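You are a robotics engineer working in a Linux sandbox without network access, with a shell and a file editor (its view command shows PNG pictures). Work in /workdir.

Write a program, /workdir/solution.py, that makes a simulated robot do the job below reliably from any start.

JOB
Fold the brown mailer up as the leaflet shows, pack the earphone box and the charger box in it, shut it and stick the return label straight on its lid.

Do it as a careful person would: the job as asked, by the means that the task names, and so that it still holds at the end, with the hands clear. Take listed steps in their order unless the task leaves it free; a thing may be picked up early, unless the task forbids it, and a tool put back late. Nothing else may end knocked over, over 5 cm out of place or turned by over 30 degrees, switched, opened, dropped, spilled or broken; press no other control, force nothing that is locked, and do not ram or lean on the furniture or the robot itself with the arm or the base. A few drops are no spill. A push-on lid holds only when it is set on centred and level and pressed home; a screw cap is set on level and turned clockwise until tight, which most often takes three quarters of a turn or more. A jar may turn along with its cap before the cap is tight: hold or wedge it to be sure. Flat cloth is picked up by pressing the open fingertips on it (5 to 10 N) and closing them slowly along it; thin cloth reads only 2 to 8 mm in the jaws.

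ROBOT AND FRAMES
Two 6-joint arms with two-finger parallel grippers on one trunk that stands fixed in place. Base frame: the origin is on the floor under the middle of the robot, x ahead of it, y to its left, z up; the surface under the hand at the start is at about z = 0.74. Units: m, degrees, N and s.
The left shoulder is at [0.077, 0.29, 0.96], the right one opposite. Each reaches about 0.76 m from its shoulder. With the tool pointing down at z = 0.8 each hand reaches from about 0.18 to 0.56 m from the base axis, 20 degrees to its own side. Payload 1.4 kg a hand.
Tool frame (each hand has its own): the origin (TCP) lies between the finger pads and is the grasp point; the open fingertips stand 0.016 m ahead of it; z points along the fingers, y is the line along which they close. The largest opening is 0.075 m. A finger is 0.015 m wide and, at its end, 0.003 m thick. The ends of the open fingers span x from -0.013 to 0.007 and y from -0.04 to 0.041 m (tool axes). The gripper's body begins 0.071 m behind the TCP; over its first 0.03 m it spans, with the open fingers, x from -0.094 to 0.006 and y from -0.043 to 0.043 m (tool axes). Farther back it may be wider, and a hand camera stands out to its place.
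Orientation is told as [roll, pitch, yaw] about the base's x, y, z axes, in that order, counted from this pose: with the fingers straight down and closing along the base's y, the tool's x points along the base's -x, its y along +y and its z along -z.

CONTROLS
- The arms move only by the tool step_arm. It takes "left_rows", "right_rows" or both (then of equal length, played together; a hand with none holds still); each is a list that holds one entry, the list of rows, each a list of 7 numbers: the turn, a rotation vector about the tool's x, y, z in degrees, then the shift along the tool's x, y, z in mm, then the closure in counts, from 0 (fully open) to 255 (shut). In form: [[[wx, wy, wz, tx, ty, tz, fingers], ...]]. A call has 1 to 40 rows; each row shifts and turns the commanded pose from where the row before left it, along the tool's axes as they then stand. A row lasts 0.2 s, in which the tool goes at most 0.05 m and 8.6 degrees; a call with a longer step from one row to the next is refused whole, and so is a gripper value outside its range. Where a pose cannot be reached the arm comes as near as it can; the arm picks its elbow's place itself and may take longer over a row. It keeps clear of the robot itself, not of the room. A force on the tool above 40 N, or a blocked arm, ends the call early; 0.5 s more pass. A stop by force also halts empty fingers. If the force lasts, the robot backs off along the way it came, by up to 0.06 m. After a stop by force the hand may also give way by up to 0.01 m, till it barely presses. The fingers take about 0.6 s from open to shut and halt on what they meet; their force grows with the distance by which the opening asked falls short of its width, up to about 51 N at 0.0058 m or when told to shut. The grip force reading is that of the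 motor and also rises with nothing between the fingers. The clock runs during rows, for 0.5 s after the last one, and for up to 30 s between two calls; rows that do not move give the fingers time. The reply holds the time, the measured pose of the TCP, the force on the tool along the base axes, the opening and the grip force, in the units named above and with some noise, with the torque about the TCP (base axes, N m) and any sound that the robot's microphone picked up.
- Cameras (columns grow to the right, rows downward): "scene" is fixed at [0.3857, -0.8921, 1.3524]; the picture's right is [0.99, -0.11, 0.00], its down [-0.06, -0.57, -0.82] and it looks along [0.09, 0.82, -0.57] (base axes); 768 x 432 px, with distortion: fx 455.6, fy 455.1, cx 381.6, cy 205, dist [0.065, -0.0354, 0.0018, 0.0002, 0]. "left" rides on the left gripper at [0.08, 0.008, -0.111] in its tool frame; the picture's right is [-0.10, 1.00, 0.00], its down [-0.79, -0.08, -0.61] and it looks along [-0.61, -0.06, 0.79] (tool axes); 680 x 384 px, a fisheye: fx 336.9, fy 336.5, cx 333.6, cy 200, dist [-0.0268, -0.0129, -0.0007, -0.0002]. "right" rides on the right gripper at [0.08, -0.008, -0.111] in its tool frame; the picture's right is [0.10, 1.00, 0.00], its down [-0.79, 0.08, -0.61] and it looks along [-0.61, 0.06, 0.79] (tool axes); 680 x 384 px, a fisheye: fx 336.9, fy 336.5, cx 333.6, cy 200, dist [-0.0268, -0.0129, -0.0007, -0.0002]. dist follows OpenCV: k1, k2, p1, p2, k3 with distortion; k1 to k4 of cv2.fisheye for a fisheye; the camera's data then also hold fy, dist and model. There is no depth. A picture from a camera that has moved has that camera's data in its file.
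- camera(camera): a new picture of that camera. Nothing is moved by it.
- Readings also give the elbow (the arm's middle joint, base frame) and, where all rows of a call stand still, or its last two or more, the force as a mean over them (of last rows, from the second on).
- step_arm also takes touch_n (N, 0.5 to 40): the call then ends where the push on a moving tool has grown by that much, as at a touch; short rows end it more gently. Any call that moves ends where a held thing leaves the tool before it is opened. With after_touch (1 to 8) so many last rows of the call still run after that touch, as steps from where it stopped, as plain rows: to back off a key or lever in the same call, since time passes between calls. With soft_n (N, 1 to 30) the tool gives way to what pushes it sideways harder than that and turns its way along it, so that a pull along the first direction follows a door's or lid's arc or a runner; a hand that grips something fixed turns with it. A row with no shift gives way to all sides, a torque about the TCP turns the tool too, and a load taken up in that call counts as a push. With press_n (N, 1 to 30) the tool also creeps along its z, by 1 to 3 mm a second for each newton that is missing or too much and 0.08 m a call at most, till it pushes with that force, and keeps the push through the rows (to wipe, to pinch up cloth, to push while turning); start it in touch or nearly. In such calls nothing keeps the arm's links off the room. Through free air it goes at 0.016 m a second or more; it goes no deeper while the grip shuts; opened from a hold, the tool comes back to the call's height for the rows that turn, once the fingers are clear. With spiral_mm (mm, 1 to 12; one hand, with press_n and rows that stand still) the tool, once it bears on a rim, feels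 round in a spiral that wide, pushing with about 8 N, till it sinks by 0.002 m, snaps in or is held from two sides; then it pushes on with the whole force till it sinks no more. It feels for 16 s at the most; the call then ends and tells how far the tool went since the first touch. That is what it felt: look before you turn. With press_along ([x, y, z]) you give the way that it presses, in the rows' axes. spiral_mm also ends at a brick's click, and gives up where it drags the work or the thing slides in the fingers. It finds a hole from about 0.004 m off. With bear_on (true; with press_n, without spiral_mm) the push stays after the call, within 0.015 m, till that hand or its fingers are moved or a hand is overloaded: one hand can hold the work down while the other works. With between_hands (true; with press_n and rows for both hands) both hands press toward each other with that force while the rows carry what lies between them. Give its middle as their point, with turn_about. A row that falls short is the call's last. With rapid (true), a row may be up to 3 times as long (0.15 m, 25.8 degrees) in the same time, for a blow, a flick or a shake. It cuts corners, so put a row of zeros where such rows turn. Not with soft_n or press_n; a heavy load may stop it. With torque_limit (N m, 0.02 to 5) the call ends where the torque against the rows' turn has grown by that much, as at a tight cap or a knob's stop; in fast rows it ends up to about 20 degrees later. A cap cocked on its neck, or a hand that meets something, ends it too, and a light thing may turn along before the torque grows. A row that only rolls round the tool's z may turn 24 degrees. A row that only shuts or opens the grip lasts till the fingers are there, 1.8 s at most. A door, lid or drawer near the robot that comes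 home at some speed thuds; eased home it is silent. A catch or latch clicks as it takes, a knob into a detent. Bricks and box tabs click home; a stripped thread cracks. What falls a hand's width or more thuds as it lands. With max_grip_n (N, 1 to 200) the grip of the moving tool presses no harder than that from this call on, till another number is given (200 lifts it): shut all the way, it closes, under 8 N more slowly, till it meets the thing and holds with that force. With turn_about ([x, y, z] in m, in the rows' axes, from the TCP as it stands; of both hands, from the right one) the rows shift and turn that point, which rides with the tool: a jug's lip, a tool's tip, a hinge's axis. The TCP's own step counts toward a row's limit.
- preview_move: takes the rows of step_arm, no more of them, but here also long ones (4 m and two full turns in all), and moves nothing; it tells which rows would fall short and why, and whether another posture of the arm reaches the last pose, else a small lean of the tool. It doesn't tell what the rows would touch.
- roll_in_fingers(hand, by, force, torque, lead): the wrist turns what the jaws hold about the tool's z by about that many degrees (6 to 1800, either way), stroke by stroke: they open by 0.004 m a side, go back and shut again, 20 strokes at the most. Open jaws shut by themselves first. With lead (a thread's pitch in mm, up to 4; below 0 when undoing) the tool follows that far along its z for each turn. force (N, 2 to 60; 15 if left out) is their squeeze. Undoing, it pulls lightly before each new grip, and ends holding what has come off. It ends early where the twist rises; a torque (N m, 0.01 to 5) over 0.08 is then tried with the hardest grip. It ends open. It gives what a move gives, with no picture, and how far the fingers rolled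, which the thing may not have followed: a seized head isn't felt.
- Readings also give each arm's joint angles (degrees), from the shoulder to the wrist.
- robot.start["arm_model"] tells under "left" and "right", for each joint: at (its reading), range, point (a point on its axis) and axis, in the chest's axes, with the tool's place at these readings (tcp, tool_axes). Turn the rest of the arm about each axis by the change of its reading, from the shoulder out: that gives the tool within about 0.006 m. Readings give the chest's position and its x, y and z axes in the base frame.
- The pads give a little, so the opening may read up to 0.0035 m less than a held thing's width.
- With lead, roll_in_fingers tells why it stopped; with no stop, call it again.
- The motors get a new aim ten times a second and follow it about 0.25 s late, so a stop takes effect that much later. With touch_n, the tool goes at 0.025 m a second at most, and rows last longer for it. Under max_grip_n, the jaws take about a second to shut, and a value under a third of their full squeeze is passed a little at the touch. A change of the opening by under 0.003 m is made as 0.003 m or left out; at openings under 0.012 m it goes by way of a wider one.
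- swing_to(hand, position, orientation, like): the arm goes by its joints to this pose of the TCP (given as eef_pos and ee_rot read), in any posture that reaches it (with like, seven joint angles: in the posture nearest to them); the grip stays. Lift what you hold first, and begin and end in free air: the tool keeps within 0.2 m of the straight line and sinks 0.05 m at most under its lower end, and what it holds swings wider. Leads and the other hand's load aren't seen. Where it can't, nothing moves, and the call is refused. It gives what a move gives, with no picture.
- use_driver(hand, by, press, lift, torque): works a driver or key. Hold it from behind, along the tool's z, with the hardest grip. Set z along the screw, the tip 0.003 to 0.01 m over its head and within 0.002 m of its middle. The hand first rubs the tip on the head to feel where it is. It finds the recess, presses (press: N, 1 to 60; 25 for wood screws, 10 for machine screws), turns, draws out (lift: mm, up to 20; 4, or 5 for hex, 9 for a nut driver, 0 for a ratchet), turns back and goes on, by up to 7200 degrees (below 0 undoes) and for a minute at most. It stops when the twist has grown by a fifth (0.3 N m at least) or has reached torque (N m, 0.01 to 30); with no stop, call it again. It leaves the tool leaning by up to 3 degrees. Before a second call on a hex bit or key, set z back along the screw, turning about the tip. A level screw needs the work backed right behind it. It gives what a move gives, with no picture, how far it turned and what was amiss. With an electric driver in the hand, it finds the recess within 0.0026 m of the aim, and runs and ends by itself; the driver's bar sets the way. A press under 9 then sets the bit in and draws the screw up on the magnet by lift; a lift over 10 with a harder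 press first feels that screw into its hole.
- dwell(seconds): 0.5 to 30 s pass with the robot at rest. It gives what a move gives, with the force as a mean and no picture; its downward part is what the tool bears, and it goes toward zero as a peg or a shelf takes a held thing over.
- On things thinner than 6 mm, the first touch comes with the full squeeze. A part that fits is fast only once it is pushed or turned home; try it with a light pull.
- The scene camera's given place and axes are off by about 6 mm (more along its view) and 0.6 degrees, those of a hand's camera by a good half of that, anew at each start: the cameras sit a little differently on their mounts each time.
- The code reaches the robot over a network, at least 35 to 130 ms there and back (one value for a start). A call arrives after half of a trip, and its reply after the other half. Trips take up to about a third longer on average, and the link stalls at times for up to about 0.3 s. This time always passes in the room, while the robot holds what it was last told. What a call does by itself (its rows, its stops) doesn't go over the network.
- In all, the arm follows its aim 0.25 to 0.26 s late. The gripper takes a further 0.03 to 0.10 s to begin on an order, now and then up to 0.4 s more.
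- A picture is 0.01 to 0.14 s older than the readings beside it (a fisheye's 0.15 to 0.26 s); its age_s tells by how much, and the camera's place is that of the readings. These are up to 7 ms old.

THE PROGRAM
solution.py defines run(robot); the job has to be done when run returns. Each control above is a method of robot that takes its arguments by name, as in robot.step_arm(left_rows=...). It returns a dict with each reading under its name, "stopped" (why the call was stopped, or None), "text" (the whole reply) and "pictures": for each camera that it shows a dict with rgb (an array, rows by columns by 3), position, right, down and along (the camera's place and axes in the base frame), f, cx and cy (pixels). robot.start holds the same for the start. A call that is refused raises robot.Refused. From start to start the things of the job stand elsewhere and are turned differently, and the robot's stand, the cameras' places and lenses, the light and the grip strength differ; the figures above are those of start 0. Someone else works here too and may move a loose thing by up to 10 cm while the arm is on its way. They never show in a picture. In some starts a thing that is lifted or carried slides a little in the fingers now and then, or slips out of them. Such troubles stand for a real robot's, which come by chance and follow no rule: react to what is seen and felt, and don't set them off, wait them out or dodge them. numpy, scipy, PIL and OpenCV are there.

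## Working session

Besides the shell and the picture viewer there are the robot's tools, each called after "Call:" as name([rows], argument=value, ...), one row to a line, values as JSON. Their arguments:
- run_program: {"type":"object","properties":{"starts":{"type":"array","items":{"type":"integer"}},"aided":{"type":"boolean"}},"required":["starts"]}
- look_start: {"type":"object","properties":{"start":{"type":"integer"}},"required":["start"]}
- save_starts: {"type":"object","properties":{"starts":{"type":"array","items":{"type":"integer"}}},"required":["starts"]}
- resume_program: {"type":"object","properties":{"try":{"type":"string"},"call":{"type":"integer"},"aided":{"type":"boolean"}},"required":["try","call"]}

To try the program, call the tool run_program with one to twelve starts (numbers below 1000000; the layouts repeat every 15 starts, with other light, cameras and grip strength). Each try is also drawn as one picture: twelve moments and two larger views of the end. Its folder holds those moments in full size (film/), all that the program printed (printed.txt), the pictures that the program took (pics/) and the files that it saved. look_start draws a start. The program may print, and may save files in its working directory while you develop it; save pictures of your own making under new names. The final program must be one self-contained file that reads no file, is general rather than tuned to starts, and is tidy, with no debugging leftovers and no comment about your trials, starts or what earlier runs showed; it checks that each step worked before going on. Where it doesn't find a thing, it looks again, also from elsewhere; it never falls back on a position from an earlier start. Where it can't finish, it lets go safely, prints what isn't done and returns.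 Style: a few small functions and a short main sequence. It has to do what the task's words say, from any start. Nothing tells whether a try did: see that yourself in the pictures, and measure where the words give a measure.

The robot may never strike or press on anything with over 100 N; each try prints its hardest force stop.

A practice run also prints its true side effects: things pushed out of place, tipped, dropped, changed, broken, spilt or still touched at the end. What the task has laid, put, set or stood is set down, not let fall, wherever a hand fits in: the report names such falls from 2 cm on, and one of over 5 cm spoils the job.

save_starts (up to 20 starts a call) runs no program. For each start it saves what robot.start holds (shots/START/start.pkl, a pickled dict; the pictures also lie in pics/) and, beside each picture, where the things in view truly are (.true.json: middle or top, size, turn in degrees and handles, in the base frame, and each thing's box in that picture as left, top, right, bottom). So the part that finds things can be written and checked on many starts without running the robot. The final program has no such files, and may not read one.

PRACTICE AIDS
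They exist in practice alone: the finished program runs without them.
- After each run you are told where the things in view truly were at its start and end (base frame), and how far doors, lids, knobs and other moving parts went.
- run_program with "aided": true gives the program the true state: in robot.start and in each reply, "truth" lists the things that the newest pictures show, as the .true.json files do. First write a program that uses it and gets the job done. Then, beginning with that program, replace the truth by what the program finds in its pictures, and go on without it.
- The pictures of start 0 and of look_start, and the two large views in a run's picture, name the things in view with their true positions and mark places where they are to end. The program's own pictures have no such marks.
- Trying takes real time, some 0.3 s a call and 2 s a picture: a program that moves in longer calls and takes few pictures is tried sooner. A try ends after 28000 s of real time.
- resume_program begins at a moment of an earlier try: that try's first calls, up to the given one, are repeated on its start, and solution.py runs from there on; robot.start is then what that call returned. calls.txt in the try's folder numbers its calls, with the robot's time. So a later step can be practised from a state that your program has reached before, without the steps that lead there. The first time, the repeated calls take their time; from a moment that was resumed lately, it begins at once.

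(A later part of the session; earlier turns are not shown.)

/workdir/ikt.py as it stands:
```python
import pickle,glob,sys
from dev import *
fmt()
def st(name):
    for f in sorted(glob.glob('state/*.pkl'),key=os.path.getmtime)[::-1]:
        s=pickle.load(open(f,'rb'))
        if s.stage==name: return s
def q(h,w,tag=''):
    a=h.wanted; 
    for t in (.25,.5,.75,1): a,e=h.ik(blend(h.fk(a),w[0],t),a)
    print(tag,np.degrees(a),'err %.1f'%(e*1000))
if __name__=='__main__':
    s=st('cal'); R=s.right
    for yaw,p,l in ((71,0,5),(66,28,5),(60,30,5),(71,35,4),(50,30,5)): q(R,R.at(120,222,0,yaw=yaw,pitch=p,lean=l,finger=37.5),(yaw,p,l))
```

```bash
cd /workdir; cat model.py; echo ------; cat job.py; echo -----; cat dev.py
```

```text
from core import *

# ---------------------------------------------------------------- the mailer
# Its frame: X to the right, Y from the front wall to the lid, Z up from the table; lengths in mm.


def both_halves(half):
    return half + [(-x, y) for x, y in half[::-1] if x]


def make_panels():
    """Each panel of the flat blank: its parent, the way it extends, its crease's place, its outline."""
    panels = {
        'base': (None, (0, 0), 0, both_halves([(93.3, -56.5), (93.3, 56.5)])),
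        'front': ('base', (0, -1), 56.5, both_halves([(0, -112.5), (7, -115.5), (10, -123), (90, -123), (90, -56.5)])),
        'back': ('base', (0, 1), 56.5, both_halves([(90, 56.5), (90, 123.5)])),
        'lid': ('back', (0, 1), 123.5, both_halves([(82.5, 123.5), (82.5, 233.5)])),
        'flap': ('lid', (0, 1), 233.5, both_halves([(77, 233.5), (77, 275), (74, 285), (67, 292), (57, 294.5)]))}
    ear = [(90, 59.5), (138, 59.5), (141, 62.5), (141, 105.5), (116, 120), (90, 120.5)]
    inner = [(167.1, 53.5), (230.5, 50.7), (230.5, 40), (233.5, 39), (233.5, 21), (230.5, 20)]
    for side, sign in (('right', 1), ('left', -1)):
        for name, parent, crease, outline in (
                ('front ear', 'front', 90, [(x, -y) for x, y in ear]),
                ('back ear', 'back', 90, ear),
                ('outer', 'base', 93.3, [(93.3, -58), (160.3, -57.7), (160.3, 57.7), (93.3, 58)]),
                ('top', side + ' outer', 160.3, [(160.3, -53.5), (167.1, -53.5), (167.1, 53.5), (160.3, 53.5)]),
                ('inner', side + ' top', 167.1, inner + [(x, -y) for x, y in inner[::-1]]),
                ('wing', 'lid', 82.3, [(82.3, 127), (102, 133.3), (122, 150), (139, 173), (139, 206), (82.3, 226)])):
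            panels[side + ' ' + name] = (parent, (sign, 0), crease, [(sign * x, y) for x, y in outline])
    return panels


def make_rim():
    """Points along all outlines: the panel's number, the point, and the outline's direction there."""
    owner, points, along = [], [], []
    for number, (*_, outline) in enumerate(PANELS.values()):
        for a, b in zip(np.array(outline), np.roll(outline, -1, 0)):
            count = int(np.ceil(np.linalg.norm(b - a) / 5))
            for t in (np.arange(count) + .5) / count:
                owner.append(number)
                points.append([*(a + (b - a) * t) * MM, 0])
                along.append([*unit(b - a), 0])
    return np.array(owner), np.array(points), np.array(along)


PANELS = make_panels()
OWNER, RIM, ALONG = make_rim()


def fold(angles):
    """Where each panel goes when the creases stand at these angles."""
    places = {}
    for name, (parent, way, crease, _) in PANELS.items():
        R = turn(np.radians(angles.get(name, 0)) * np.array([way[1], -way[0], 0]))
        point = np.array([way[0] * crease * MM, way[1] * crease * MM, CARD / 2])
        places[name] = places.get(parent, np.eye(4)) @ pose(R, point - R @ point)
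    return places


def carry(angles, owner, points):
    M = np.array(list(fold(angles).values()))[owner]
    return np.einsum('nij,nj->ni', M[:, :3, :3], points) + M[:, :3, 3]


def silhouette(picture, camera, angles):
    """The rim points that bound the mailer in the picture: owners, flat points, pixels and outward normals."""
    owner, points = np.r_[OWNER, OWNER], np.r_[RIM, RIM + (0, 0, CARD)]
    pixels = project(picture, camera, carry(angles, owner, points))
    ahead = project(picture, camera, carry(angles, owner, points + np.r_[ALONG, ALONG] * MM))
    normals = unit(ahead - pixels + 1e-9)[:, ::-1] * (1, -1)
    zoom = 2
    mask = np.zeros(np.array(picture['rgb'].shape[:2]) * zoom, np.uint8)
    for number in range(len(PANELS)):
        low, high = np.rint(pixels[owner == number] * zoom * 8).clip(-1e5, 1e5).astype(np.int32).reshape(2, -1, 2)
        for polygon in (low, high, (low + high) // 2):
            cv2.fillPoly(mask, [polygon], 1, shift=3)
        for a, b in zip(low, high):
            cv2.line(mask, a, b, 1, 1, shift=3)
    mask = cv2.morphologyEx(mask, cv2.MORPH_CLOSE, np.ones((9, 9))).astype(np.float32)
    across = sample(mask, (pixels[:, None] + normals[:, None] * np.array([-4, -1.2, 1.2, 4])[:, None]) * zoom)
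    normals *= np.where(across[:, :1] > across[:, 3:], 1, -1)
    keep = (np.minimum(across[:, :2].sum(1), across[:, 2:].sum(1)) < .3) & (np.abs(across[:, 0] - across[:, 3]) > .9)
    keep &= ((pixels - np.roll(pixels, len(RIM), 0)) * normals).sum(1) >= 0
    return owner[keep], points[keep], pixels[keep], normals[keep]


def colours(picture):
    """How brown each pixel is, and how bright."""
    rgb = cv2.GaussianBlur(picture['rgb'].astype(np.float32), (0, 0), .7)
    return (rgb[..., 0] - rgb[..., 2]) / (rgb.sum(2) + 15), rgb.mean(2)


def card_edges(brown, bright, pixels, normals, reach):
    """How far along each normal the card ends, and whether such an end was found."""
    steps = np.arange(-reach - 3, reach + 3.01, .5)
    line = pixels[:, None] + normals[:, None] * steps[:, None]
    w, v = sample(brown, line), sample(bright, line)
    drop = np.nan_to_num(w[:, 4:-8] - w[:, 8:-4]) * (v[:, 12:] > .5 * v[:, :-12]) * (w[:, :-12] > .04) * (w[:, 12:] < .03)
    i, k = np.arange(len(pixels)), drop.argmax(1).clip(1, drop.shape[1] - 2)
    a, b, c = drop[i, k - 1], drop[i, k], drop[i, k + 1]
    return steps[6:-6][k] + .25 * (a - c) / np.minimum(a - 2 * b + c, -1e-6), (b > .04) & (b >= np.maximum(a, c))


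def track(picture, camera, angles, loose, sway, slide, reaches):
    """Fits the card's edges in the picture, given the camera's pose in the mailer's frame.

    The camera may be off by sway (mm, degrees), the mailer may have slid on the table by slide (mm, degrees)
    and the loose creases may be off by so many degrees. Gives the camera's pose, the mailer's slide,
    the creases' angles, and the number of edge points that fit."""
    brown, bright = colours(picture)
    spread = np.r_[[sway[0] * MM] * 3, [np.radians(sway[1])] * 3, [slide[0] * MM] * 2, np.radians([slide[1], *loose.values()])]
    x, count, share = np.zeros(len(spread)), 0, 0

    def state(x):
        slid = pose(turn((0, 0, x[8])), (x[6], x[7], 0))
        turned = {name: angles.get(name, 0) + np.degrees(a) for name, a in zip(loose, x[9:])}
        return inv(slid) @ nudge(camera, x[:6]), slid, {**angles, **turned}

    for reach in reaches:
        owner, points, pixels, normals = silhouette(picture, *state(x)[::2])
        if len(owner) < 20:
            break
        shift, found = card_edges(brown, bright, pixels, normals, reach)
        target = pixels + normals * shift[:, None]

        def miss(x):
            C, _, A = state(x)
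            return ((project(picture, C, carry(A, owner, points)) - target) * normals).sum(1)

        J = (np.array([miss(x + 1e-5 * e) for e in np.eye(len(x))]) - miss(x)).T / 1e-5
        prior = np.diag((max(1.5, reach / 2) / spread) ** 2)
        for _ in range(4):
            r = miss(x)
            weight = found / (1 + (r / max(.7, reach / 5)) ** 2)
            x = x - np.linalg.solve(J.T @ (J * weight[:, None]) + prior, J.T @ (weight * r) + prior @ x)
        count = int((found & (np.abs(miss(x)) < 1)).sum())
        share = count / max(1, np.isfinite(sample(brown, pixels[:, None])).sum())
        track.info = owner, pixels, normals, found, miss(x)
    track.share = share
    return (*state(x), count, share)
------
from model import *

NATURAL = rz(90) @ DOWN
OPEN, SHUT = 0, 255


class Hand(Arm):
    """An arm that works at the mailer. In the places given to it, +X is the mailer's side that is its own."""

    def __init__(self, start, side):
        super().__init__(start, side)
        self.flip = np.diag([-self.sign, 1, 1.])
        self.box, self.shifts = np.eye(4), []

    def at(self, x, y, z, yaw=0, pitch=0, lean=0, finger=0, push=(0, 0, 0), twist=(0, 0, 0), roll=0, spin=0, box=None):
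        """A waypoint: a fingertip at (x, y, z) mm, the wrist pitched toward the camera and leaning outward."""
        R = rx(roll) @ rz(yaw) @ ry(lean) @ rx(pitch) @ rz(spin) @ NATURAL
        p = (np.array([x, y, z]) - R @ (6.5, -finger, 16)) * MM
        torque = np.cross(R @ (6.5, -finger, 0) * MM, push) + twist
        box = self.box if box is None else box
        M, B = pose(self.flip @ R @ np.diag([1, -self.sign, 1]), self.flip @ p), box[:3, :3] @ self.flip
        return box @ M, np.r_[B @ push, -self.sign * B @ torque]

    def over(self, place, z, push=(0, 0, 0), pitch=0):
        """A waypoint z mm over a place on the table, with the tool tilted as far as the reach asks."""
        x, y = place[:2] - self.points[0, :2]
        pitch = max(pitch, np.interp(np.hypot(x, y), [.3, .45, .66], [0, 15, 45]))
        box = pose(rz(np.degrees(np.arctan2(y, x)) - 90), (*place[:2], TABLE))
        return self.at(0, 0, z, pitch=pitch, push=self.flip @ box[:3, :3].T @ push, box=box)

    def tip(self, finger=0, M=None):
        M = self.now if M is None else M
        return self.flip @ apply(inv(self.box) @ M, (.0065, self.sign * finger * MM, .016)) / MM

    def route(self, waypoints, speed, spin):
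        steps, (A, a) = [], (self.goal, self.push)
        for B, b in waypoints:
            count = int(np.ceil(max(np.linalg.norm(B[:3, 3] - A[:3, 3]) / MM / speed, np.linalg.norm(b - a) / 4,
                                    np.degrees(np.linalg.norm(turn_of(B @ inv(A)))) / spin, 1)))
            steps += [(blend(A, B, t), a + (b - a) * t) for t in np.arange(1, count + 1) / count]
            A, a = B, b
        return steps

    def home(self):
        return pose(ry(-10) @ DOWN, (.31, .33 * self.sign, .97)), np.zeros(6)

    def stay(self):
        return self.goal, self.push

    def raised(self, waypoint, by):
        return pose(p=(0, 0, by * MM)) @ waypoint[0], np.zeros(6)

    def shifted(self, x, y, z):
        return pose(p=self.box[:3, :3] @ self.flip @ (x, y, z) * MM) @ self.goal, np.zeros(6)


def counts(opening):
    return int(round(SHUT * (1 - min(opening, 75) / 75)))


def arc(angle):
    """The unit vectors along and across a panel that is folded by this angle: (outward, up) each."""
    c, s = np.cos(np.radians(angle)), np.sin(np.radians(angle))
    return np.array([c, s]), np.array([-s, c])


class Job:
    def __init__(self, robot):
        self.robot = robot
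        self.left, self.right = Hand(robot.start, 'left'), Hand(robot.start, 'right')
        self.angles, self.sightings, self.box = {}, [], np.eye(4)

    def call(self, name, **arguments):
        reply = getattr(self.robot, name)(**arguments)
        if 't' in reply:
            self.reply = reply
            self.left.read(reply)
            self.right.read(reply)
        return reply

    def move(self, paths, speed=30, spin=5., **options):
        """Takes each hand along its waypoints, together; tells whether they got through."""
        steps = {hand: hand.route(waypoints, speed, spin) for hand, waypoints in paths.items()}
        rows, self.worst = {hand: [] for hand in paths}, 0
        for i in range(max(map(len, steps.values()))):
            moves = {hand: hand.advance(*path[min(i, len(path) - 1)]) for hand, path in steps.items()}
            parts = 1 + int(max(max(np.linalg.norm(S[:3, 3]) / .048, np.linalg.norm(turn_of(S)) / .145) for S in moves.values()))
            for hand, S in moves.items():
                rows[hand] += hand.rows(S, parts)
                self.worst = max(self.worst, hand.shortfall)
        if self.worst > .03:
            raise Failed('a place is out of reach')
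        for first in range(0, max(map(len, rows.values())), 40):
            reply = self.call('step_arm', **{hand.side + '_rows': [r[first:first + 40]] for hand, r in rows.items()}, **options)
            if reply['stopped']:
                for hand in (self.left, self.right):
                    hand.take_up()
                raise Failed('a move was stopped')

    def go(self, hand, *waypoints, grip=None, **options):
        if grip is not None:
            hand.grip = grip
        return self.move({hand: waypoints}, **options)

    def picture(self, name):
        return self.call('camera', camera=name)['pictures'][name]

    def view(self, hand):
        self.go(hand, hand.stay())
        return self.picture(hand.side), hand.now @ hand.mount

    def place(self, box):
        """Takes the mailer to lie there, and carries over what each hand had found of its own error."""
        for hand in (self.left, self.right):
            hand.box = box @ inv(self.box) @ hand.box
        self.box = box

    def look(self, hand, loose=None, slide=(2, 1), reaches=(16, 10, 6, 4, 4)):
        """Finds the mailer anew, as this hand has to reach for it, and measures the loose creases."""
        picture, camera = self.view(hand)
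        seen, slid, angles, count, share = track(picture, inv(self.box) @ camera, self.angles, loose or {}, (3, .8), slide, reaches)
        if count < 40 or share < .28:
            return False
        self.place(self.box @ slid)
        R, tip = self.box[:3, :3], apply(hand.now, (0, 0, .016))
        hand.box = pose(R, tip - R @ apply(seen @ inv(camera), tip))
        self.angles = angles
        return True

    def sight(self, hand):
        """Notes where the hand's camera is over the flat blank, for the calibration."""
        picture, camera = self.view(hand)
        seen, _, _, count, _ = track(picture, inv(self.box) @ camera, {}, {}, (20, 4), (1, 1), (40, 30, 30, 20, 12, 8, 5, 4, 4))
        hand.shifts.append(mount_shift(picture, hand))
        if count > 80:
            self.sightings.append((hand, hand.q + hand.bias(hand.q) - hand.offset, seen))
        return count

    def calibrate(self):
        """Fits both arms' joint offsets, their cameras' mounts and the blank's place to the sightings."""
        hands = (self.left, self.right)
        mounts = [pose(p=np.median(hand.shifts or [(0, 0, 0)], 0)) @ hand.given_mount for hand in hands]

        def miss(x):
            box, out = nudge(self.box, (x[24], x[25], 0, 0, 0, x[26])), []
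            for hand, q, seen in self.sightings:
                i = hands.index(hand)
                E = inv(box @ seen) @ hand.fk(q + x[12 * i:12 * i + 6]) @ nudge(mounts[i], x[12 * i + 6:12 * i + 12])
                out += [*(apply(E, (0, 0, .15)) - (0, 0, .15)) / MM, *np.degrees(turn_of(E)) * 3]
            return np.r_[out, x / np.r_[([.04] * 6 + [.0005] * 3 + [.005] * 3) * 2, .01, .01, .02]]

        fit = least_squares(miss, np.r_[self.left.offset, np.zeros(6), self.right.offset, np.zeros(9)], loss='soft_l1', f_scale=2, x_scale=.01, ftol=1e-3)
        for i, hand in enumerate(hands):
            hand.offset, hand.mount = fit.x[12 * i:12 * i + 6], nudge(mounts[i], fit.x[12 * i + 6:12 * i + 12])
        self.box = self.left.box = self.right.box = nudge(self.box, (fit.x[24], fit.x[25], 0, 0, 0, fit.x[26]))
        return fit.fun[:-27].reshape(-1, 6)
-----
# development helpers (never part of the final program)
import pickle, os, time, glob
from job import *
import job, model
def fmt(): np.set_printoptions(precision=1, suppress=True, linewidth=170)
def things(r): return {t['name']: t for t in r.get('truth', [])}
NAMES={'front wall':'front','back wall':'back','lid':'lid','tuck flap':'flap'}
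def short(n):
    n=n.replace('brown mailer ','')
    return NAMES.get(n) or n.replace(' wall top',' top').replace(' wall','').replace('lid wing','wing')
class Dev(Job):
    calls=0; true={}; quiet=False
    def call(s, name, **kw):
        r = Job.call(s,name,**kw); s.calls += 1
        if 't' in r:
            odd = [l for l in r['text'].split('\n') if not l.startswith(('left_', 'right_', 'chest', 't:','stops so far')) and 'allow' not in l]
            if odd: print('  NOTE', s.calls, r['t'], odd)
        if name=='camera':
            s.truth=things(r); s.true={**s.true,**{short(n):t['now'] for n,t in s.truth.items() if 'now' in t}}; s.pic=r['pictures'][kw['camera']]
        return r
    def move(s,paths,**kw):
        s.worst=0; ok=Job.move(s,paths,**kw)
        if s.worst>.001: print('  IK SHORT',s.calls,round(s.worst*1000,1),[(h.side,np.degrees(h.wanted)) for h in paths])
        return ok
    def look(s,hand,loose=None,**kw):
        old=hand.tip(); ok=Job.look(s,hand,loose,**kw)
        o,px,n,f,r=track.info
        print('look',s.calls,hand.side,ok,(f&(abs(r)<1)).sum(),'%.2f'%track.share,'moved',hand.tip()-old,'box',s.box[:2,3]*1000,'%.1f'%heading(s.box),' '.join('%s %.0f(%.0f%s)'%(k,s.angles.get(k,0),s.true.get(k,-99),'' if k in map(short,s.truth) else '?') for k in loose or {}))
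        import tt; cv2.imwrite('look_%03d.jpg'%s.calls,tt.draw(s.pic,inv(hand.box)@hand.now@hand.mount,s.angles))
        return ok
    def check(s,paths,tag=''):
        import copy; rows={}; n=max(map(len,paths.values()))
        for h,w in paths.items():
            g=copy.copy(h); w=list(w)+[w[-1]]*(n-len(w)); rows[h.side+'_rows']=[[g.rows(g.advance(*x),1)[0] for x in w]]
        try: t=s.robot.preview_move(**rows)['text']
        except Exception as e: t=str(e)
        s.calls+=1; print('check',tag,t[:300].replace('\n',' | '))
    def tell(s, hand, tag='', finger=0):
        if s.quiet: return
        print('%-8s' % tag, s.calls, hand.side[0], 'tip', hand.tip(finger), 'goal', hand.tip(finger,hand.goal), 'F', hand.flip@hand.box[:3, :3].T @ hand.force, 'op %.1f' % (hand.opening * 1000))
    def ang(s, tag='', cams=('scene',), use=False):
        T = {}
        for c in cams: s.picture(c); T.update(s.truth)
        m = T.get('brown mailer', {}); fresh={short(n) for n in T}
        old=getattr(s,'shown',{}); at=(m.get('centre'), m.get('yaw'), m.get('tilt')); print('  ANG', tag, s.calls, at if at!=old.get('at') else '', ' '.join('%s=%.0f' % (n.replace('right ','R').replace('left ','L'), a) for n, a in sorted(s.true.items()) if n in fresh and abs(a-old.get(n,0)) > 1.5)); s.shown={**old,'at':at,**{n:a for n,a in s.true.items() if n in fresh and abs(a-old.get(n,0))>1.5}}
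        if use: s.angles.update({n:a for n,a in s.true.items() if n in fresh})
        return T
    def save(s, name):
        r = s.call('dwell', seconds=.5); robot = s.robot; s.robot = None; s.stage = name; s.pic=None
        pickle.dump(s, open('/workdir/state/%s.pkl' % key(r), 'wb')); s.robot = robot
        print('CHECKPOINT', name, 'call', s.calls, 't', r['t'])
def key(r): return '%.1f_%.4f_%.4f' % (r['t'], r['left_eef_pos'][0], r['right_eef_pos'][1])
def begin(robot,cls=Dev):
    import tt; fmt()
    if robot.start['t'] == 0: return cls(robot)
    me = np.array(key(robot.start).split('_'), float)
    f = min(glob.glob('/workdir/state/*.pkl'), key=lambda f: np.abs((np.array(f.split('/')[-1][:-4].split('_'), float) - me) * [.01, 1, 1]).sum())
    print('resume', f, me); s = pickle.load(open(f, 'rb')); s.robot = robot; s.left.read(robot.start); s.right.read(robot.start); s.reply=robot.start
    return s
Z3=np.zeros(6)
VIEWS=[(70,-20,140,0,20,10),(10,-10,70,-20,25,0),(130,20,60,0,15,-20),(150,0,60,0,0,35),(130,130,80,0,25,30),(110,60,55,90,0,0),(50,-30,55,90,20,25),(150,0,60,90,35,0),(90,40,130,90,60,0),(120,0,120,45,10,0)]
def survey(s,views=VIEWS):
    L,R=s.left,s.right
    for h,o in ((R,L),(L,R)):
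        s.go(o,o.home(),speed=45,spin=8)
        for i,v in enumerate(views):
            if not h.reaches(h.at(*v)[0]): print('-',end=' '); continue
            s.go(h,h.at(*v),speed=45,spin=8); n=s.sight(h); print(n,end=' ')
            if i==0: s.calibrate()
    r=s.calibrate(); print('res',np.abs(r).max(0),s.box[:2,3]*1000,heading(s.box))
    for h in (L,R): print(np.degrees(h.offset),np.median(h.shifts,0)*1000,np.std(h.shifts,0)*1000)
def aided_setup(s):
    m = things(s.robot.start)['brown mailer']; s.place(pose(rz(m['yaw']), [*m['centre'][:2], TABLE])); survey(s)
```

```bash
cd /workdir; cat ops.py; echo -----; cat clear.py; echo ----; cat p.sh mont.py
```

```text
from job import *


def hold(job, hand, x, y, force=18, look=True, **turned):
    """Presses the card to the table with both open fingertips."""
    job.go(hand, hand.at(x, y, 70, **turned), grip=OPEN)
    if look: job.look(hand)
    job.go(hand, *[hand.at(x, y, z, push=(0, 0, -f), **turned)
                   for z, f in ((25, 0), (14, 0), (9, 0), (5, 0), (3, 1), (3, 2), (3, 4), (3, force))], speed=20)


def let_go(job, hand, rise=70):
    job.go(hand, hand.shifted(0, 0, 0), hand.shifted(0, 0, rise))


def pry(job, hand, edge, yaw, side, width, top=50, squeeze=15, press=22, pitch=0, torque=.33, gap=4):
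    """One fingertip stands at the crease, the other grips the cut edge; the hand tips over with the panel."""
    way = side * rz(yaw)[:, 0]

    def at(z=0, angle=0, span=width, down=0, twist=0, out=0):
        return hand.at(*((*edge, 3 + z) - way * (span - out)), yaw=yaw, pitch=pitch, lean=side * (2.5 - angle),
                       finger=-side * span / 2, push=(0, 0, -down), twist=np.cross(way, (0, 0, twist)))

    above = dict(span=75, out=gap)
    job.go(hand, hand.raised(at(45, **above), 60), at(45, **above), grip=OPEN)
    job.look(hand)
    job.go(hand, at(12, **above), at(12, **above))
    job.look(hand, reaches=(8, 5, 4, 4))
    job.go(hand, at(6, **above), at(2, **above), at(down=2, twist=-.07, **above), at(down=4, twist=-.2, **above))
    job.tell(hand, 'edge', side * 37.5)
    job.go(hand, at(down=4, twist=-.2), at(down=4, twist=-.2), grip=counts(width), max_grip_n=200)
    job.go(hand, at(down=press, twist=-.2))
    job.tell(hand, 'edge', side * hand.opening * 500)
    job.go(hand, *[at(down=press, twist=-.2)] * 2, grip=SHUT, max_grip_n=squeeze)
    job.tell(hand, 'edge', side * hand.opening * 500)
    job.go(hand, *[at(0, a, down=press, twist=torque * min(1, a / 15)) for a in range(5, top + 1, 5)], spin=6)
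    job.tell(hand, 'edge', side * hand.opening * 500); job.ang('top', (hand.side,))
    job.go(hand, *[at(0, a, down=press, twist=torque * max(0, 1 - (top - a) / 25)) for a in range(top - 5, top - 26, -5)], spin=6)
    job.go(hand, at(0, top - 25, down=press / 2), grip=counts(width + 5))
    job.go(hand, at(0, top - 25), at(60, top - 30))
    job.ang('set', (hand.side,), use=True)


def wall_pusher(hand, wall):
    """Waypoints of a finger that hooks a wall (the back wall by a wing) and pushes it over the base."""
    def at(a, load=0., out=0., down=0):
        u, n = arc(a)
        if wall == 'back':
            way, rim, r, slope, bite = 1, 164, np.interp(a, [90, 110, 130], [144, 105, 57]), np.interp(a, [25, 90], [106, 90]), 3
            x, turned = np.interp(a, [90, 115], [90, 45]), dict(pitch=slope - 90, lean=np.interp(a, [60, 120, 140], [28, 38, 25]))
        else:
            way, rim, r, slope, bite = -1, 67, np.interp(a, [15, 40, 85, 110], [54, 50, 50, 57]), 90, 4
            x, turned = -15, dict(yaw=90, pitch=15, finger=-37.5)
        tip = (56.5, 1.5) + rim * u - (rim - r) * arc(max(a, slope))[0] - np.interp(a, [40, 90], [0, 2]) * n + (out, 0)
        force = load * .26 / (r * MM) * n - np.interp(a, [45, 90], [bite, 0]) * u * (out == 0) - (0, down)
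        return hand.at(x, way * tip[0], tip[1], push=(0, way * force[0], force[1]), **turned)
    return at


def fold_wall(job, hand, wall, gap, grip, down=20, last=147, rest=82):
    at, first = wall_pusher(hand, wall), job.angles[wall]
    job.go(hand, hand.raised(at(first, out=gap), 50), at(first, out=gap), at(first, out=gap / 2), at(first), at(first), speed=25, grip=grip, max_grip_n=200)
    job.tell(hand, 'bite', -37.5 * (grip == OPEN))
    job.go(hand, *[at(a, min(1, (a - first) / (14 + .6 * first))) for a in np.arange(first + 4, last, 6)], at(last, 1), *[at(last, 1, down=down)] * 2, speed=20)
    job.tell(hand, 'over', -37.5 * (grip == OPEN)); job.tell(job.left, 'held'); job.ang('', ('left', 'right', 'scene'))
    job.go(hand, *[at(a, min(1, (a - rest) / 20), out=.1) for a in np.linspace(last, rest, 8)], at(rest, out=12), hand.raised(at(rest, out=12), 60), speed=25)
    job.angles[wall] = rest


WIDE = dict(slide=(20, 5), reaches=(40, 30, 20, 12, 8, 5, 4, 4))


def slide(job, target, spots, force=7):
    """Presses a fingertip of each hand on the card at its spot and slides the mailer to the target."""
    hands = (job.left, job.right)
    spots = dict(zip(hands, np.c_[spots, (0, 0)] * MM))
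    for h in hands:
        h.grip = SHUT
    job.move({h: [h.over(apply(job.box, spots[h]), z, (0, 0, -f)) for z, f in ((80, 0), (25, 0), (14, 0), (8, 0), (3, 1), (3, 4), (3, force))]
              for h in hands}, speed=40, spin=7, max_grip_n=200)
    for _ in range(3):
        start = job.box
        if max(np.linalg.norm(apply(target, p) - apply(start, p)) for p in spots.values()) < 7 * MM:
            break
        held = {h: apply(inv(start) @ h.goal, (.0065, 0, .016)) for h in hands}
        paths = {h: [apply(blend(start, target, t), held[h]) for t in np.linspace(0, 1, 7)] for h in hands}
        job.move({h: [h.over(b, 3, .55 * force * unit(b - a + 1e-9) - (0, 0, force)) for a, b in zip(paths[h], paths[h][1:])]
                  + [h.over(paths[h][-1], 3, (0, 0, -force))] for h in hands}, speed=15)
        for h in hands: job.tell(h, 'there')
        job.place(blend(start, target, .85))
        job.look(job.right, **WIDE); job.ang()
    job.move({h: [h.shifted(0, 0, 0), h.shifted(0, 0, 80)] for h in hands})


def fold_walls(job):
    L, R = job.left, job.right
    job.go(R, R.home())
    hold(job, L, 205, 0, 26, yaw=90, pitch=35)
    pry(job, R, (45, -123), 90, -1, 66.5, top=52)
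    assert job.angles['front'] > 8
    fold_wall(job, R, 'front', 7, OPEN)
    pry(job, R, (111, 120.5), 90, 1, 64, top=52)
    assert job.angles['back'] > 4
    job.go(R, R.at(170, 100, 110), R.at(150, 220, 60, lean=28, pitch=15), grip=SHUT, max_grip_n=200)
    job.look(R, {'back': 8})
    fold_wall(job, R, 'back', 20, SHUT)
    job.go(R, R.at(220, 80, 200, lean=20), R.at(230, 0, 150, 75, 30), R.at(190, 0, 100, 90, 30))
    job.look(R, {'back': 6, 'lid': 3, 'front': 6}); job.ang()
    job.save('walls')


EARS = {'front': ((-25, 75, 28, -26), (-6, 75, 28, -26), (20, 75, 35, -24), (50, 75, 44, -16), (80, 60, 44, 16), (105, 60, 44, 18), (130, 60, 42, 24), (158, 60, 35, 24)),
        'back': ((-40, -20, -10, 48), (-10, -20, -10, 48), (20, -30, -10, 48), (50, -40, -8, 42), (80, -45, -5, 40), (105, -45, 0, 40), (130, -45, 6, 40), (158, -45, 8, 40))}


def fold_ear(job, hand, end):
    """Sweeps an ear round with a fingertip, low down so that its wall is hardly loaded."""
    way, table = (1 if end == 'back' else -1), np.array(EARS[end])

    def at(a, force=0., out=0, up=0):
        u, n = arc(a)
        x, y = 38 * u - 5 * n
        turned = [np.interp(a, table[:, 0], column) for column in table.T[1:]]
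        return hand.at(90 + x + out, way * (58.5 - y), 10 + up, *turned, push=(force * n[0], -way * force * n[1], 0))

    first, last = table[0, 0], table[-1, 0]
    job.go(hand, at(first, out=50, up=100), at(first, out=40, up=40), at(first), grip=SHUT, speed=35, spin=7)
    job.tell(hand, 'ear')
    job.go(hand, *[at(a, np.interp(a, [-15, 15], [0, 2])) for a in np.linspace(first, last, 14)], at(last, 2), spin=6)
    job.tell(hand, 'ear'); job.ang('', (hand.side,))
    job.go(hand, *[at(a, np.interp(a, [90, 158], [0, 1.8])) for a in (140, 120, 100, 80)], at(80, out=20, up=10), at(80, out=50, up=70), spin=7)
    job.angles[hand.side + ' ' + end + ' ear'] = 85
    job.ang('', (hand.side,))


def fold_ears(job, hand):
    fold_ear(job, hand, 'back')
    fold_ear(job, hand, 'front')
    job.go(hand, hand.at(150, 0, 100, 90, 30))
    job.look(hand, {'back': 6, 'front': 6, hand.side + ' back ear': 10, hand.side + ' front ear': 10}); job.ang()


def on_front(hand, wall=90, tilt=0, up=0, down=0):
    """The waypoint of a pinch on the front wall; the mailer may be tilted about the hand's own side."""
    box = hand.box @ pose(p=(0, 0, up * MM)) @ hinged(ry(-hand.sign * tilt), (-hand.sign * 95, 0, 0))
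    return hand.at(50, -56.5, 36, 90, 30, push=(0, 0, -down), box=box @ hinged(rx(90 - wall), (0, -56.5, 1.5)))


def take_front(job, hand):
    """Pinches the front wall from above."""
    job.go(hand, on_front(hand, 85, up=70), grip=counts(44), max_grip_n=200)
    job.look(hand, {'back': 8, 'front': 8})
    wall = job.angles['front']
    job.go(hand, on_front(hand, wall, up=40), on_front(hand, wall), on_front(hand, wall))
    job.go(hand, *[hand.stay()] * 4, grip=SHUT)
    job.tell(hand, 'pinch')


def roll_side(job, hand, holder):
    """Pushes the side wall up and over the ears, then squeezes its two layers until the tabs are home."""
    def rising(outer, bend, load=0., out=0, opening=0):
        u, n = arc(outer + bend)
        lean = np.interp(outer, [20, 80], [22, 10])
        x, z = (93.3, 1.5) + 70.4 * arc(outer)[0] + 67 * u - 18 * arc(max(outer + bend, 101 - lean))[0] - 1.5 * n + (out, 0)
        force = load * arc(max(outer + bend, 70))[1]
        return hand.at(x, 0, z, 0, 28, lean, -3 - opening / 2, (force[0], 0, force[1]))

    def astride(z, opening, down, inward=0, lean=0):
        return hand.at(95.5, 0, z, 0, 28, lean, opening / 2, (-inward, 0, -down))

    wall = job.angles['front']
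    job.go(hand, hand.raised(rising(17, 12, out=35), 50), grip=SHUT)
    job.look(hand)
    job.move({hand: [rising(17, 12, out=35)], holder: [on_front(holder, wall, 9, 10)]}, speed=15, spin=3)
    job.ang('tilt', (hand.side, 'scene'))
    job.go(hand, rising(17, 12, out=15), rising(17, 12, 1, out=7), rising(17, 12, 2, out=7))
    job.tell(hand, 'hook', -3)
    job.move({hand: [rising(a, 12, 2, out=o) for a, o in ((19, 5), (21, 3), (24, 1), (27, 0), (30, 0), (33, 0), (36, 0))],
              holder: [on_front(holder, w, t, t, d) for w, t, d in ((wall, 6, 0), (wall, 3, 0), (wall, 0, 2), (84, 0, 5), (88, 0, 8), (88, 0, 12))]})
    job.tell(hand, 'half', -3); job.tell(holder); job.ang('', (hand.side,))
    job.go(hand, rising(40, 14, 2, opening=25), rising(44, 14, 2, opening=50), *[rising(a, 14, 1.6, opening=70) for a in (48, 58, 68, 78, 86, 91)], speed=20, grip=counts(70))
    job.tell(hand, 'up', -38); job.ang('', (hand.side,))
    job.go(hand, *[rising(91, b, 2.8, opening=70) for b in range(26, 99, 12)], speed=14)
    job.tell(hand, 'over', -38); job.ang('', (hand.side,))
    for z, opening, lean in ((50, 60, 8), (38, 50, 5), (28, 42, 2), (24, 28, 0), (22, 16, 0)):
        job.go(hand, astride(z, opening, 2.5, lean=lean), astride(z, opening, 2.5, lean=lean), grip=counts(opening))
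        job.tell(hand, 'astride', opening / 2); job.ang('', (hand.side,))
    job.go(hand, *[astride(22, 10, 2)] * 4, grip=SHUT, max_grip_n=30)
    job.tell(hand, 'squeeze', 5); job.ang('', (hand.side,))
    job.go(hand, astride(22, 10, 0), astride(22, 10, 0), astride(110, 10, 0), grip=counts(30))
    job.ang('', (hand.side, 'scene'), use=True)


def raise_back(job, hand, last=96):
    at, first = wall_pusher(hand, 'back'), job.angles['back']
    job.go(hand, hand.raised(at(first, out=25), 50), at(first, out=25), at(first, out=10), at(first), speed=25, grip=SHUT, max_grip_n=200)
    job.go(hand, *[at(a, .3) for a in np.linspace(first + 5, last, 6)], at(last, .3), speed=20)
    job.tell(hand, 'back'); job.ang('', (job.right.side, 'scene'))
    job.go(hand, at(85), at(75, out=15), hand.raised(at(75, out=15), 40), hand.at(230, 80, 150, 0, 20, 20))
    job.ang('', (job.right.side, 'scene'), use=True)
-----
# offline clearance model of the hand against the mailer (dev only)
from ikt import *
from scipy.spatial import cKDTree
def cloud(op):
    P=[]
    for z in np.arange(16,-67.1,-3):
        x0=np.interp(-z,[-16,10,31,45,50],[-6,-30,-50,-75,-100]); t=np.interp(-z,[-16,10,31,50],[3,8,16,24])
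        for x in np.linspace(x0,6.5,int((6.5-x0)/4)+2):
            tt=t*np.interp(x,[x0,max(x0+1,-20)],[min(1,6/t) if z>-48 else 1,1])
            for s in (-1,1): P+=[(x,s*(op/2),z),(x,s*(op/2+tt/2),z),(x,s*(op/2+tt),z)]
    for x in np.arange(-94,7,5):
        for y in np.arange(-42,43,6): P+=[(x,y,-67),(x,y,-84)]
    for z in np.arange(-84,-200,-6):
        for a in np.arange(0,6.28,.2): P.append((-44+30*np.cos(a),30*np.sin(a),z))
    for x in range(-15,62,4): P+=[(x,y,z) for y in (-8,8) for z in(-107,-115)]
    for a in np.arange(0,6.28,.4): P+=[(72+15*np.cos(a),y,-111+15*np.sin(a)) for y in (-20,-7,7,20)]
    return np.array(P)*MM
def sdist(P,outline):
    o=np.array(outline,float); a,b=o,np.roll(o,-1,0); d=b-a; q=P[:,None,:2]-a
    t=((q*d).sum(2)/((d*d).sum(1)+1e-9)).clip(0,1); e=np.linalg.norm(q-t[...,None]*d,axis=2).min(1)
    c=((a[:,1]>P[:,1:2])!=(b[:,1]>P[:,1:2]))&(P[:,:1]<a[:,0]+(P[:,1:2]-a[:,1])*d[:,0]/(d[:,1]+1e-9))
    e[c.sum(1)%2==1]=0
    return np.hypot(e,P[:,2]-1.5)-1.5
def clearance(h,w,angles,op=0,limit=8,skip=(),other=None):
    a=h.q
    for t in (.25,.5,.75,1): a,e=h.ik(blend(h.fk(h.q),w[0],t),a,h.offset,.04)
    F,ax,pt=h.chain(a); I=inv(F); c=apply(I,(0,0,0))*0+(-.044,0,-.186); d=unit(I[:3,:3]@ax[4]); d=d*np.sign(d@(I[:3,:3]@(F[:3,3]-pt[3]))); e1=unit(np.cross(d,(0,0,1)))
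    motor=[c+d*l+.03*(np.cos(t)*e1+np.sin(t)*np.array([0,0,1])) for l in np.arange(-.07,.096,.008) for t in np.arange(0,6.28,.25)]
    C=np.r_[cloud(op),motor]; W=apply(inv(h.box)@w[0],C); out=[]
    for n,M in fold(angles).items():
        if n in skip: continue
        d=sdist(apply(inv(M),W)/MM,PANELS[n][3]); i=d.argmin()
        if d[i]<limit:
            j=np.where(d<max(d[i],0)+.5)[0]; j=j[C[j,2].argmin()]
            out.append('%s %.0f@z%.0f[t%.0f,%.0f]'%(n.replace('right ','R').replace('left ','L'),d[i],W[j,2]/MM,C[j,0]/MM,C[j,2]/MM))
    far=C[:,2]<-.03
    if W[far,2].min()<.012: out.append('TABLE %.0f'%(W[far,2].min()/MM))
    if other is not None:
        d=cKDTree(apply(other[0][0],cloud(other[1]))).query(apply(w[0],C))[0].min()/MM
        if d<40: out.append('HAND %.0f'%d)
    return ('q%s '%np.degrees(a).round().astype(int))+('SHORT %.0f '%(e*1000) if e>3e-4 else '')+'; '.join(out)
def fresh(xc=.385,yc=-.13,yaw=-90):
    class Rb: start=pickle.load(open('shots/8/start.pkl','rb'))
    s=Job(Rb); s.place(pose(rz(yaw),(xc,yc,TABLE))); return s,s.left,s.right
def pushed(h,ws,name,A,a=0,op=0,n=2,skip=(),**kw):
    """plays waypoints; the named panel gives way"""
    out=[]; C=cloud(op)
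    for k,(w0,w1) in enumerate(zip(ws,ws[1:])):
        for j,t in enumerate(np.linspace(0,1,8*n+1)[1:]):
            M=blend(w0[0],w1[0],t); W=apply(inv(h.box)@M,C)
            while a<185:
                P=apply(inv(fold({**A,name:a})[name]),W)/MM; d=sdist(P,PANELS[name][3])
                if d.min()>=0: break
                c=P[d<=0].mean(0); a+=1; out=c
            if j%8==7: print('%.1f'%(k+t),h.tip(0,M),'a=%d'%a,np.abs(out[:2]) if len(out) else '',clearance(h,(M,),{**A,name:a},op,skip=[name,*skip],**kw))
----
#!/bin/bash
cat $(ls -d /workdir/runs/$1* | tail -1)/printed.txt
import sys,cv2,numpy as np,glob
# usage: mont.py run cols scale [patterns...]
run=sorted(glob.glob('/workdir/runs/'+sys.argv[1]+'*'))[-1]; cols=int(sys.argv[2]); sc=float(sys.argv[3]); ims=[]
for pat in sys.argv[4:]:
    crop=None
    if ':' in pat: pat,c=pat.split(':'); crop=list(map(int,c.split(',')))
    sl=slice(None)
    if '@' in pat: pat,c=pat.split('@'); sl=slice(*[int(x) if x else None for x in c.split('~')])
    for f in sorted(glob.glob(run+'/'+('' if '/' in pat else 'pics/')+pat+'.png'))[sl]:
        im=cv2.imread(f)
        if crop: im=im[crop[1]:crop[3],crop[0]:crop[2]]
        im=cv2.resize((255*(im/255.)**.7).astype(np.uint8),None,fx=sc,fy=sc,interpolation=cv2.INTER_CUBIC if sc>1 else cv2.INTER_AREA)
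        cv2.putText(im,f.split('/')[-1][:-4],(3,14),0,.5,(0,255,255),1); ims.append(im)
H=max(i.shape[0] for i in ims); W=max(i.shape[1] for i in ims)
ims=[np.pad(i,((0,H-i.shape[0]),(0,W-i.shape[1]),(0,0))) for i in ims]
while len(ims)%cols: ims.append(np.zeros_like(ims[0]))
cv2.imwrite('/workdir/pics/a.png',np.vstack([np.hstack(ims[i:i+cols]) for i in range(0,len(ims),cols)]))
```

Call:
resume_program(try="043_start8", call=182, aided=true)

```text
start 8: the program ran to its end; ended at 302 s after 36 calls; force stops 0; side effects: return box front is still touched; picture: runs/044_start8/film.png
truly, at the start (base frame, m): brown mailer middle [0.346, -0.119, 0.741], turned -91.0 degrees; earphone box middle [0.285, 0.273, 0.749], turned 2.0 degrees; brown mailer inside top [0.35, -0.119, 0.743], turned -91.0 degrees; charger box middle [0.406, 0.283, 0.75], turned -30.0 degrees; return label middle [0.547, 0.166, 0.815], turned -59.0 degrees; brown mailer left inner wall middle [0.348, 0.081, 0.741], turned to 0.0 degrees (shut 90.0, open 0.0); brown mailer front wall middle [0.256, -0.118, 0.741], turned to 0.0 degrees (shut 90.0, open 0.0); brown mailer left wall top middle [0.348, 0.045, 0.741], turned to 0.0 degrees (shut 90.0, open 0.0); brown mailer left front ear middle [0.259, -0.003, 0.741], turned to -0.0 degrees (shut 90.0, open 0.0); brown mailer left outer wall middle [0.347, 0.008, 0.741], turned to -0.0 degrees (shut 90.0, open 0.0); brown mailer right front ear middle [0.257, -0.233, 0.741], turned to -0.0 degrees (shut 90.0, open 0.0); label feeder middle [0.582, 0.187, 0.777], turned -59.0 degrees; brown mailer right outer wall middle [0.345, -0.246, 0.741], turned to -0.0 degrees (shut 90.0, open 0.0); brown mailer back wall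 middle [0.436, -0.12, 0.741], turned to -0.0 degrees (shut 90.0, open 0.0); brown mailer left back ear middle [0.436, -0.005, 0.741], turned to 0.0 degrees (shut 90.0, open 0.0); brown mailer right wall top middle [0.345, -0.283, 0.741], turned to 0.0 degrees (shut 90.0, open 0.0)
truly, at the end (base frame, m): brown mailer middle [0.363, -0.191, 0.742], turned -91.0 degrees; earphone box middle [0.285, 0.273, 0.749], turned 2.0 degrees; brown mailer inside top [0.367, -0.191, 0.744], turned -91.0 degrees; charger box middle [0.406, 0.283, 0.75], turned -30.0 degrees; return label middle [0.547, 0.166, 0.815], turned -59.0 degrees; brown mailer left inner wall middle [0.366, -0.081, 0.82], turned to 62.7 degrees (shut 90.0, open 0.0); brown mailer right front ear middle [0.329, -0.281, 0.774], turned to 89.1 degrees (shut 90.0, open 0.0); brown mailer front wall middle [0.306, -0.19, 0.775], turned to 88.4 degrees (shut 90.0, open 0.0); brown mailer left wall top middle [0.366, -0.054, 0.798], turned to 32.3 degrees (shut 90.0, open 0.0); brown mailer left front ear middle [0.333, -0.098, 0.776], turned to 85.2 degrees (shut 90.0, open 0.0); brown mailer left back ear middle [0.409, -0.094, 0.781], turned to 72.1 degrees (shut 90.0, open 0.0); brown mailer left lid wing middle [0.46, -0.087, 0.859], turned to 1.3 degrees (shut 90.0, open 0.0); brown mailer left outer wall middle [0.366, -0.076, 0.769], turned to 50.0 degrees (shut 90.0, open 0.0); brown mailer right outer wall middle [0.361, -0.318, 0.742], turned to 0.9 degrees (shut 90.0, open 0.0); brown mailer right back ear middle [0.405, -0.286, 0.78], turned to 80.6 degrees (shut 90.0, open 0.0); brown mailer lid middle [0.459, -0.194, 0.858], turned to -0.5 degrees (shut 90.0, open 0.0)
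truly, parts that move: brown mailer left inner wall turns from 90 (shut) to 0 (open) degrees: 0 at the start, 0 to 117.4 on the way, 62.7 at the end; brown mailer front wall turns from 90 (shut) to 0 (open) degrees: 0 at the start, 0 to 88.4 on the way, 88.4 at the end; brown mailer left wall top turns from 90 (shut) to 0 (open) degrees: 0 at the start, -0.5 to 63.2 on the way, 32.3 at the end; brown mailer left front ear turns from 90 (shut) to 0 (open) degrees: -0 at the start, -0 to 90 on the way, 85.2 at the end; brown mailer left outer wall turns from 90 (shut) to 0 (open) degrees: -0 at the start, -0 to 90.4 on the way, 50 at the end; brown mailer right front ear turns from 90 (shut) to 0 (open) degrees: -0 at the start, -0 to 89.3 on the way, 89.1 at the end; brown mailer right outer wall turns from 90 (shut) to 0 (open) degrees: -0 at the start, -0.1 to 2.2 on the way, 0.9 at the end; brown mailer back wall turns from 90 (shut) to 0 (open) degrees: -0 at the start, -0 to 89.5 on the way, 72.2 at the end
resume /workdir/state/267.0_0.3739_-0.2167.pkl [267.    0.4  -0.2]
look 186 right True 132 0.69 moved [-1.   0.6  0.1] box [ 375.6 -188.5] -90.5 back 80(80) front 75(75)
pinch    188 r tip [ 49.4 -65.2  34.2] goal [ 50.  -65.1  34.9] F [ 0.1 -0.3  0.3] op 2.0
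CHECKPOINT pinched call 189 t 279.4
look 192 left True 117 0.41 moved [-2.5 -4.7  0.6] box [ 376.4 -188.1] -91.0 
  ANG tilt 195 ([0.364, -0.193, 0.765], -91.0, 9) back=77 front=73 Lfront ear=82 Rback ear=81 Rfront ear=89 Router=2
hook     196 l tip [217.2   1.7  40. ] goal [223.5  -0.   35.6] F [ 1.9 -1.7  0.3] op 0.0
half     197 l tip [189.3   2.7  77.6] goal [193.8  -0.   73.8] F [ 2.1  0.6 -1.2] op 0.0
         197 r tip [ 52.8 -59.8  34.4] goal [ 50.  -57.7  36. ] F [ 0.1 -2.3 10.9] op 2.0
  ANG  198 ([0.364, -0.194, 0.741], -92.0, 0) front=88 Lback ear=72 Linner=10 Louter=30 Ltop=10 Router=1
up       199 l tip [ 73.8   1.8 124.6] goal [ 80.9  -0.  119.5] F [ 2.7 -1.6  0.3] op 70.0
  ANG  200  Lback ear=87 Lfront ear=89 Linner=11 Louter=83 Ltop=20
over     201 l tip [41.3  1.  69.5] goal [43.4  0.  65.8] F [-0.  -0.2  3.8] op 70.0
  ANG  202  back=71 Linner=38 Louter=86 Ltop=63
astride  203 l tip [95.8  0.9 51.3] goal [95.5 -0.  50. ] F [0.1 0.5 1.9] op 59.8
  ANG  204  Lback ear=98 Linner=53 Louter=90 Ltop=56
astride  205 l tip [90.3  0.8 39.5] goal [95.5  0.  38. ] F [ 2.7 -1.2  2.5] op 50.0
  ANG  206  Lback ear=89 Linner=76 Louter=88 Ltop=51
astride  207 l tip [89.5  1.7 37.9] goal [95.5  0.  28. ] F [ 2.9 -0.8  5.4] op 42.2
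  ANG  208  Linner=90 Ltop=46
astride  209 l tip [88.   2.9 36.7] goal [95.5  0.  24. ] F [ 3.9 -2.3  6.9] op 30.6
  ANG  210  Linner=110 Louter=89 Ltop=37
astride  211 l tip [86.2  3.9 37.1] goal [95.5  0.  22. ] F [ 0.9 -0.6  7.1] op 23.5
  ANG  212  Linner=117
squeeze  213 l tip [83.3  4.2 37.4] goal [95.5  0.  22. ] F [-0.3 -0.6  5.7] op 23.8
  ANG  214  Linner=114 Ltop=39
  ANG  217 ([0.363, -0.191, 0.742], -91.0, 1) Lback ear=72 Lfront ear=85 Linner=63 Louter=50 Ltop=32
CHECKPOINT side1 call 218 t 301.7
```

```bash
cd /workdir; ls runs/044_start8/pics | tr '\n' ' '; python3 mont.py 044 3 0.75 '*left@-12~'
```

```text
223_right.json 223_right.png 230_left.json 230_left.png 232_left.json 232_left.png 233_scene.json 233_scene.png 236_left.json 236_left.png 238_left.json 238_left.png 240_left.json 240_left.png 242_left.json 242_left.png 244_left.json 244_left.png 246_left.json 246_left.png 248_left.json 248_left.png 250_left.json 250_left.png 253_left.json 253_left.png 255_left.json 255_left.png 256_scene.json 256_scene.png 
```

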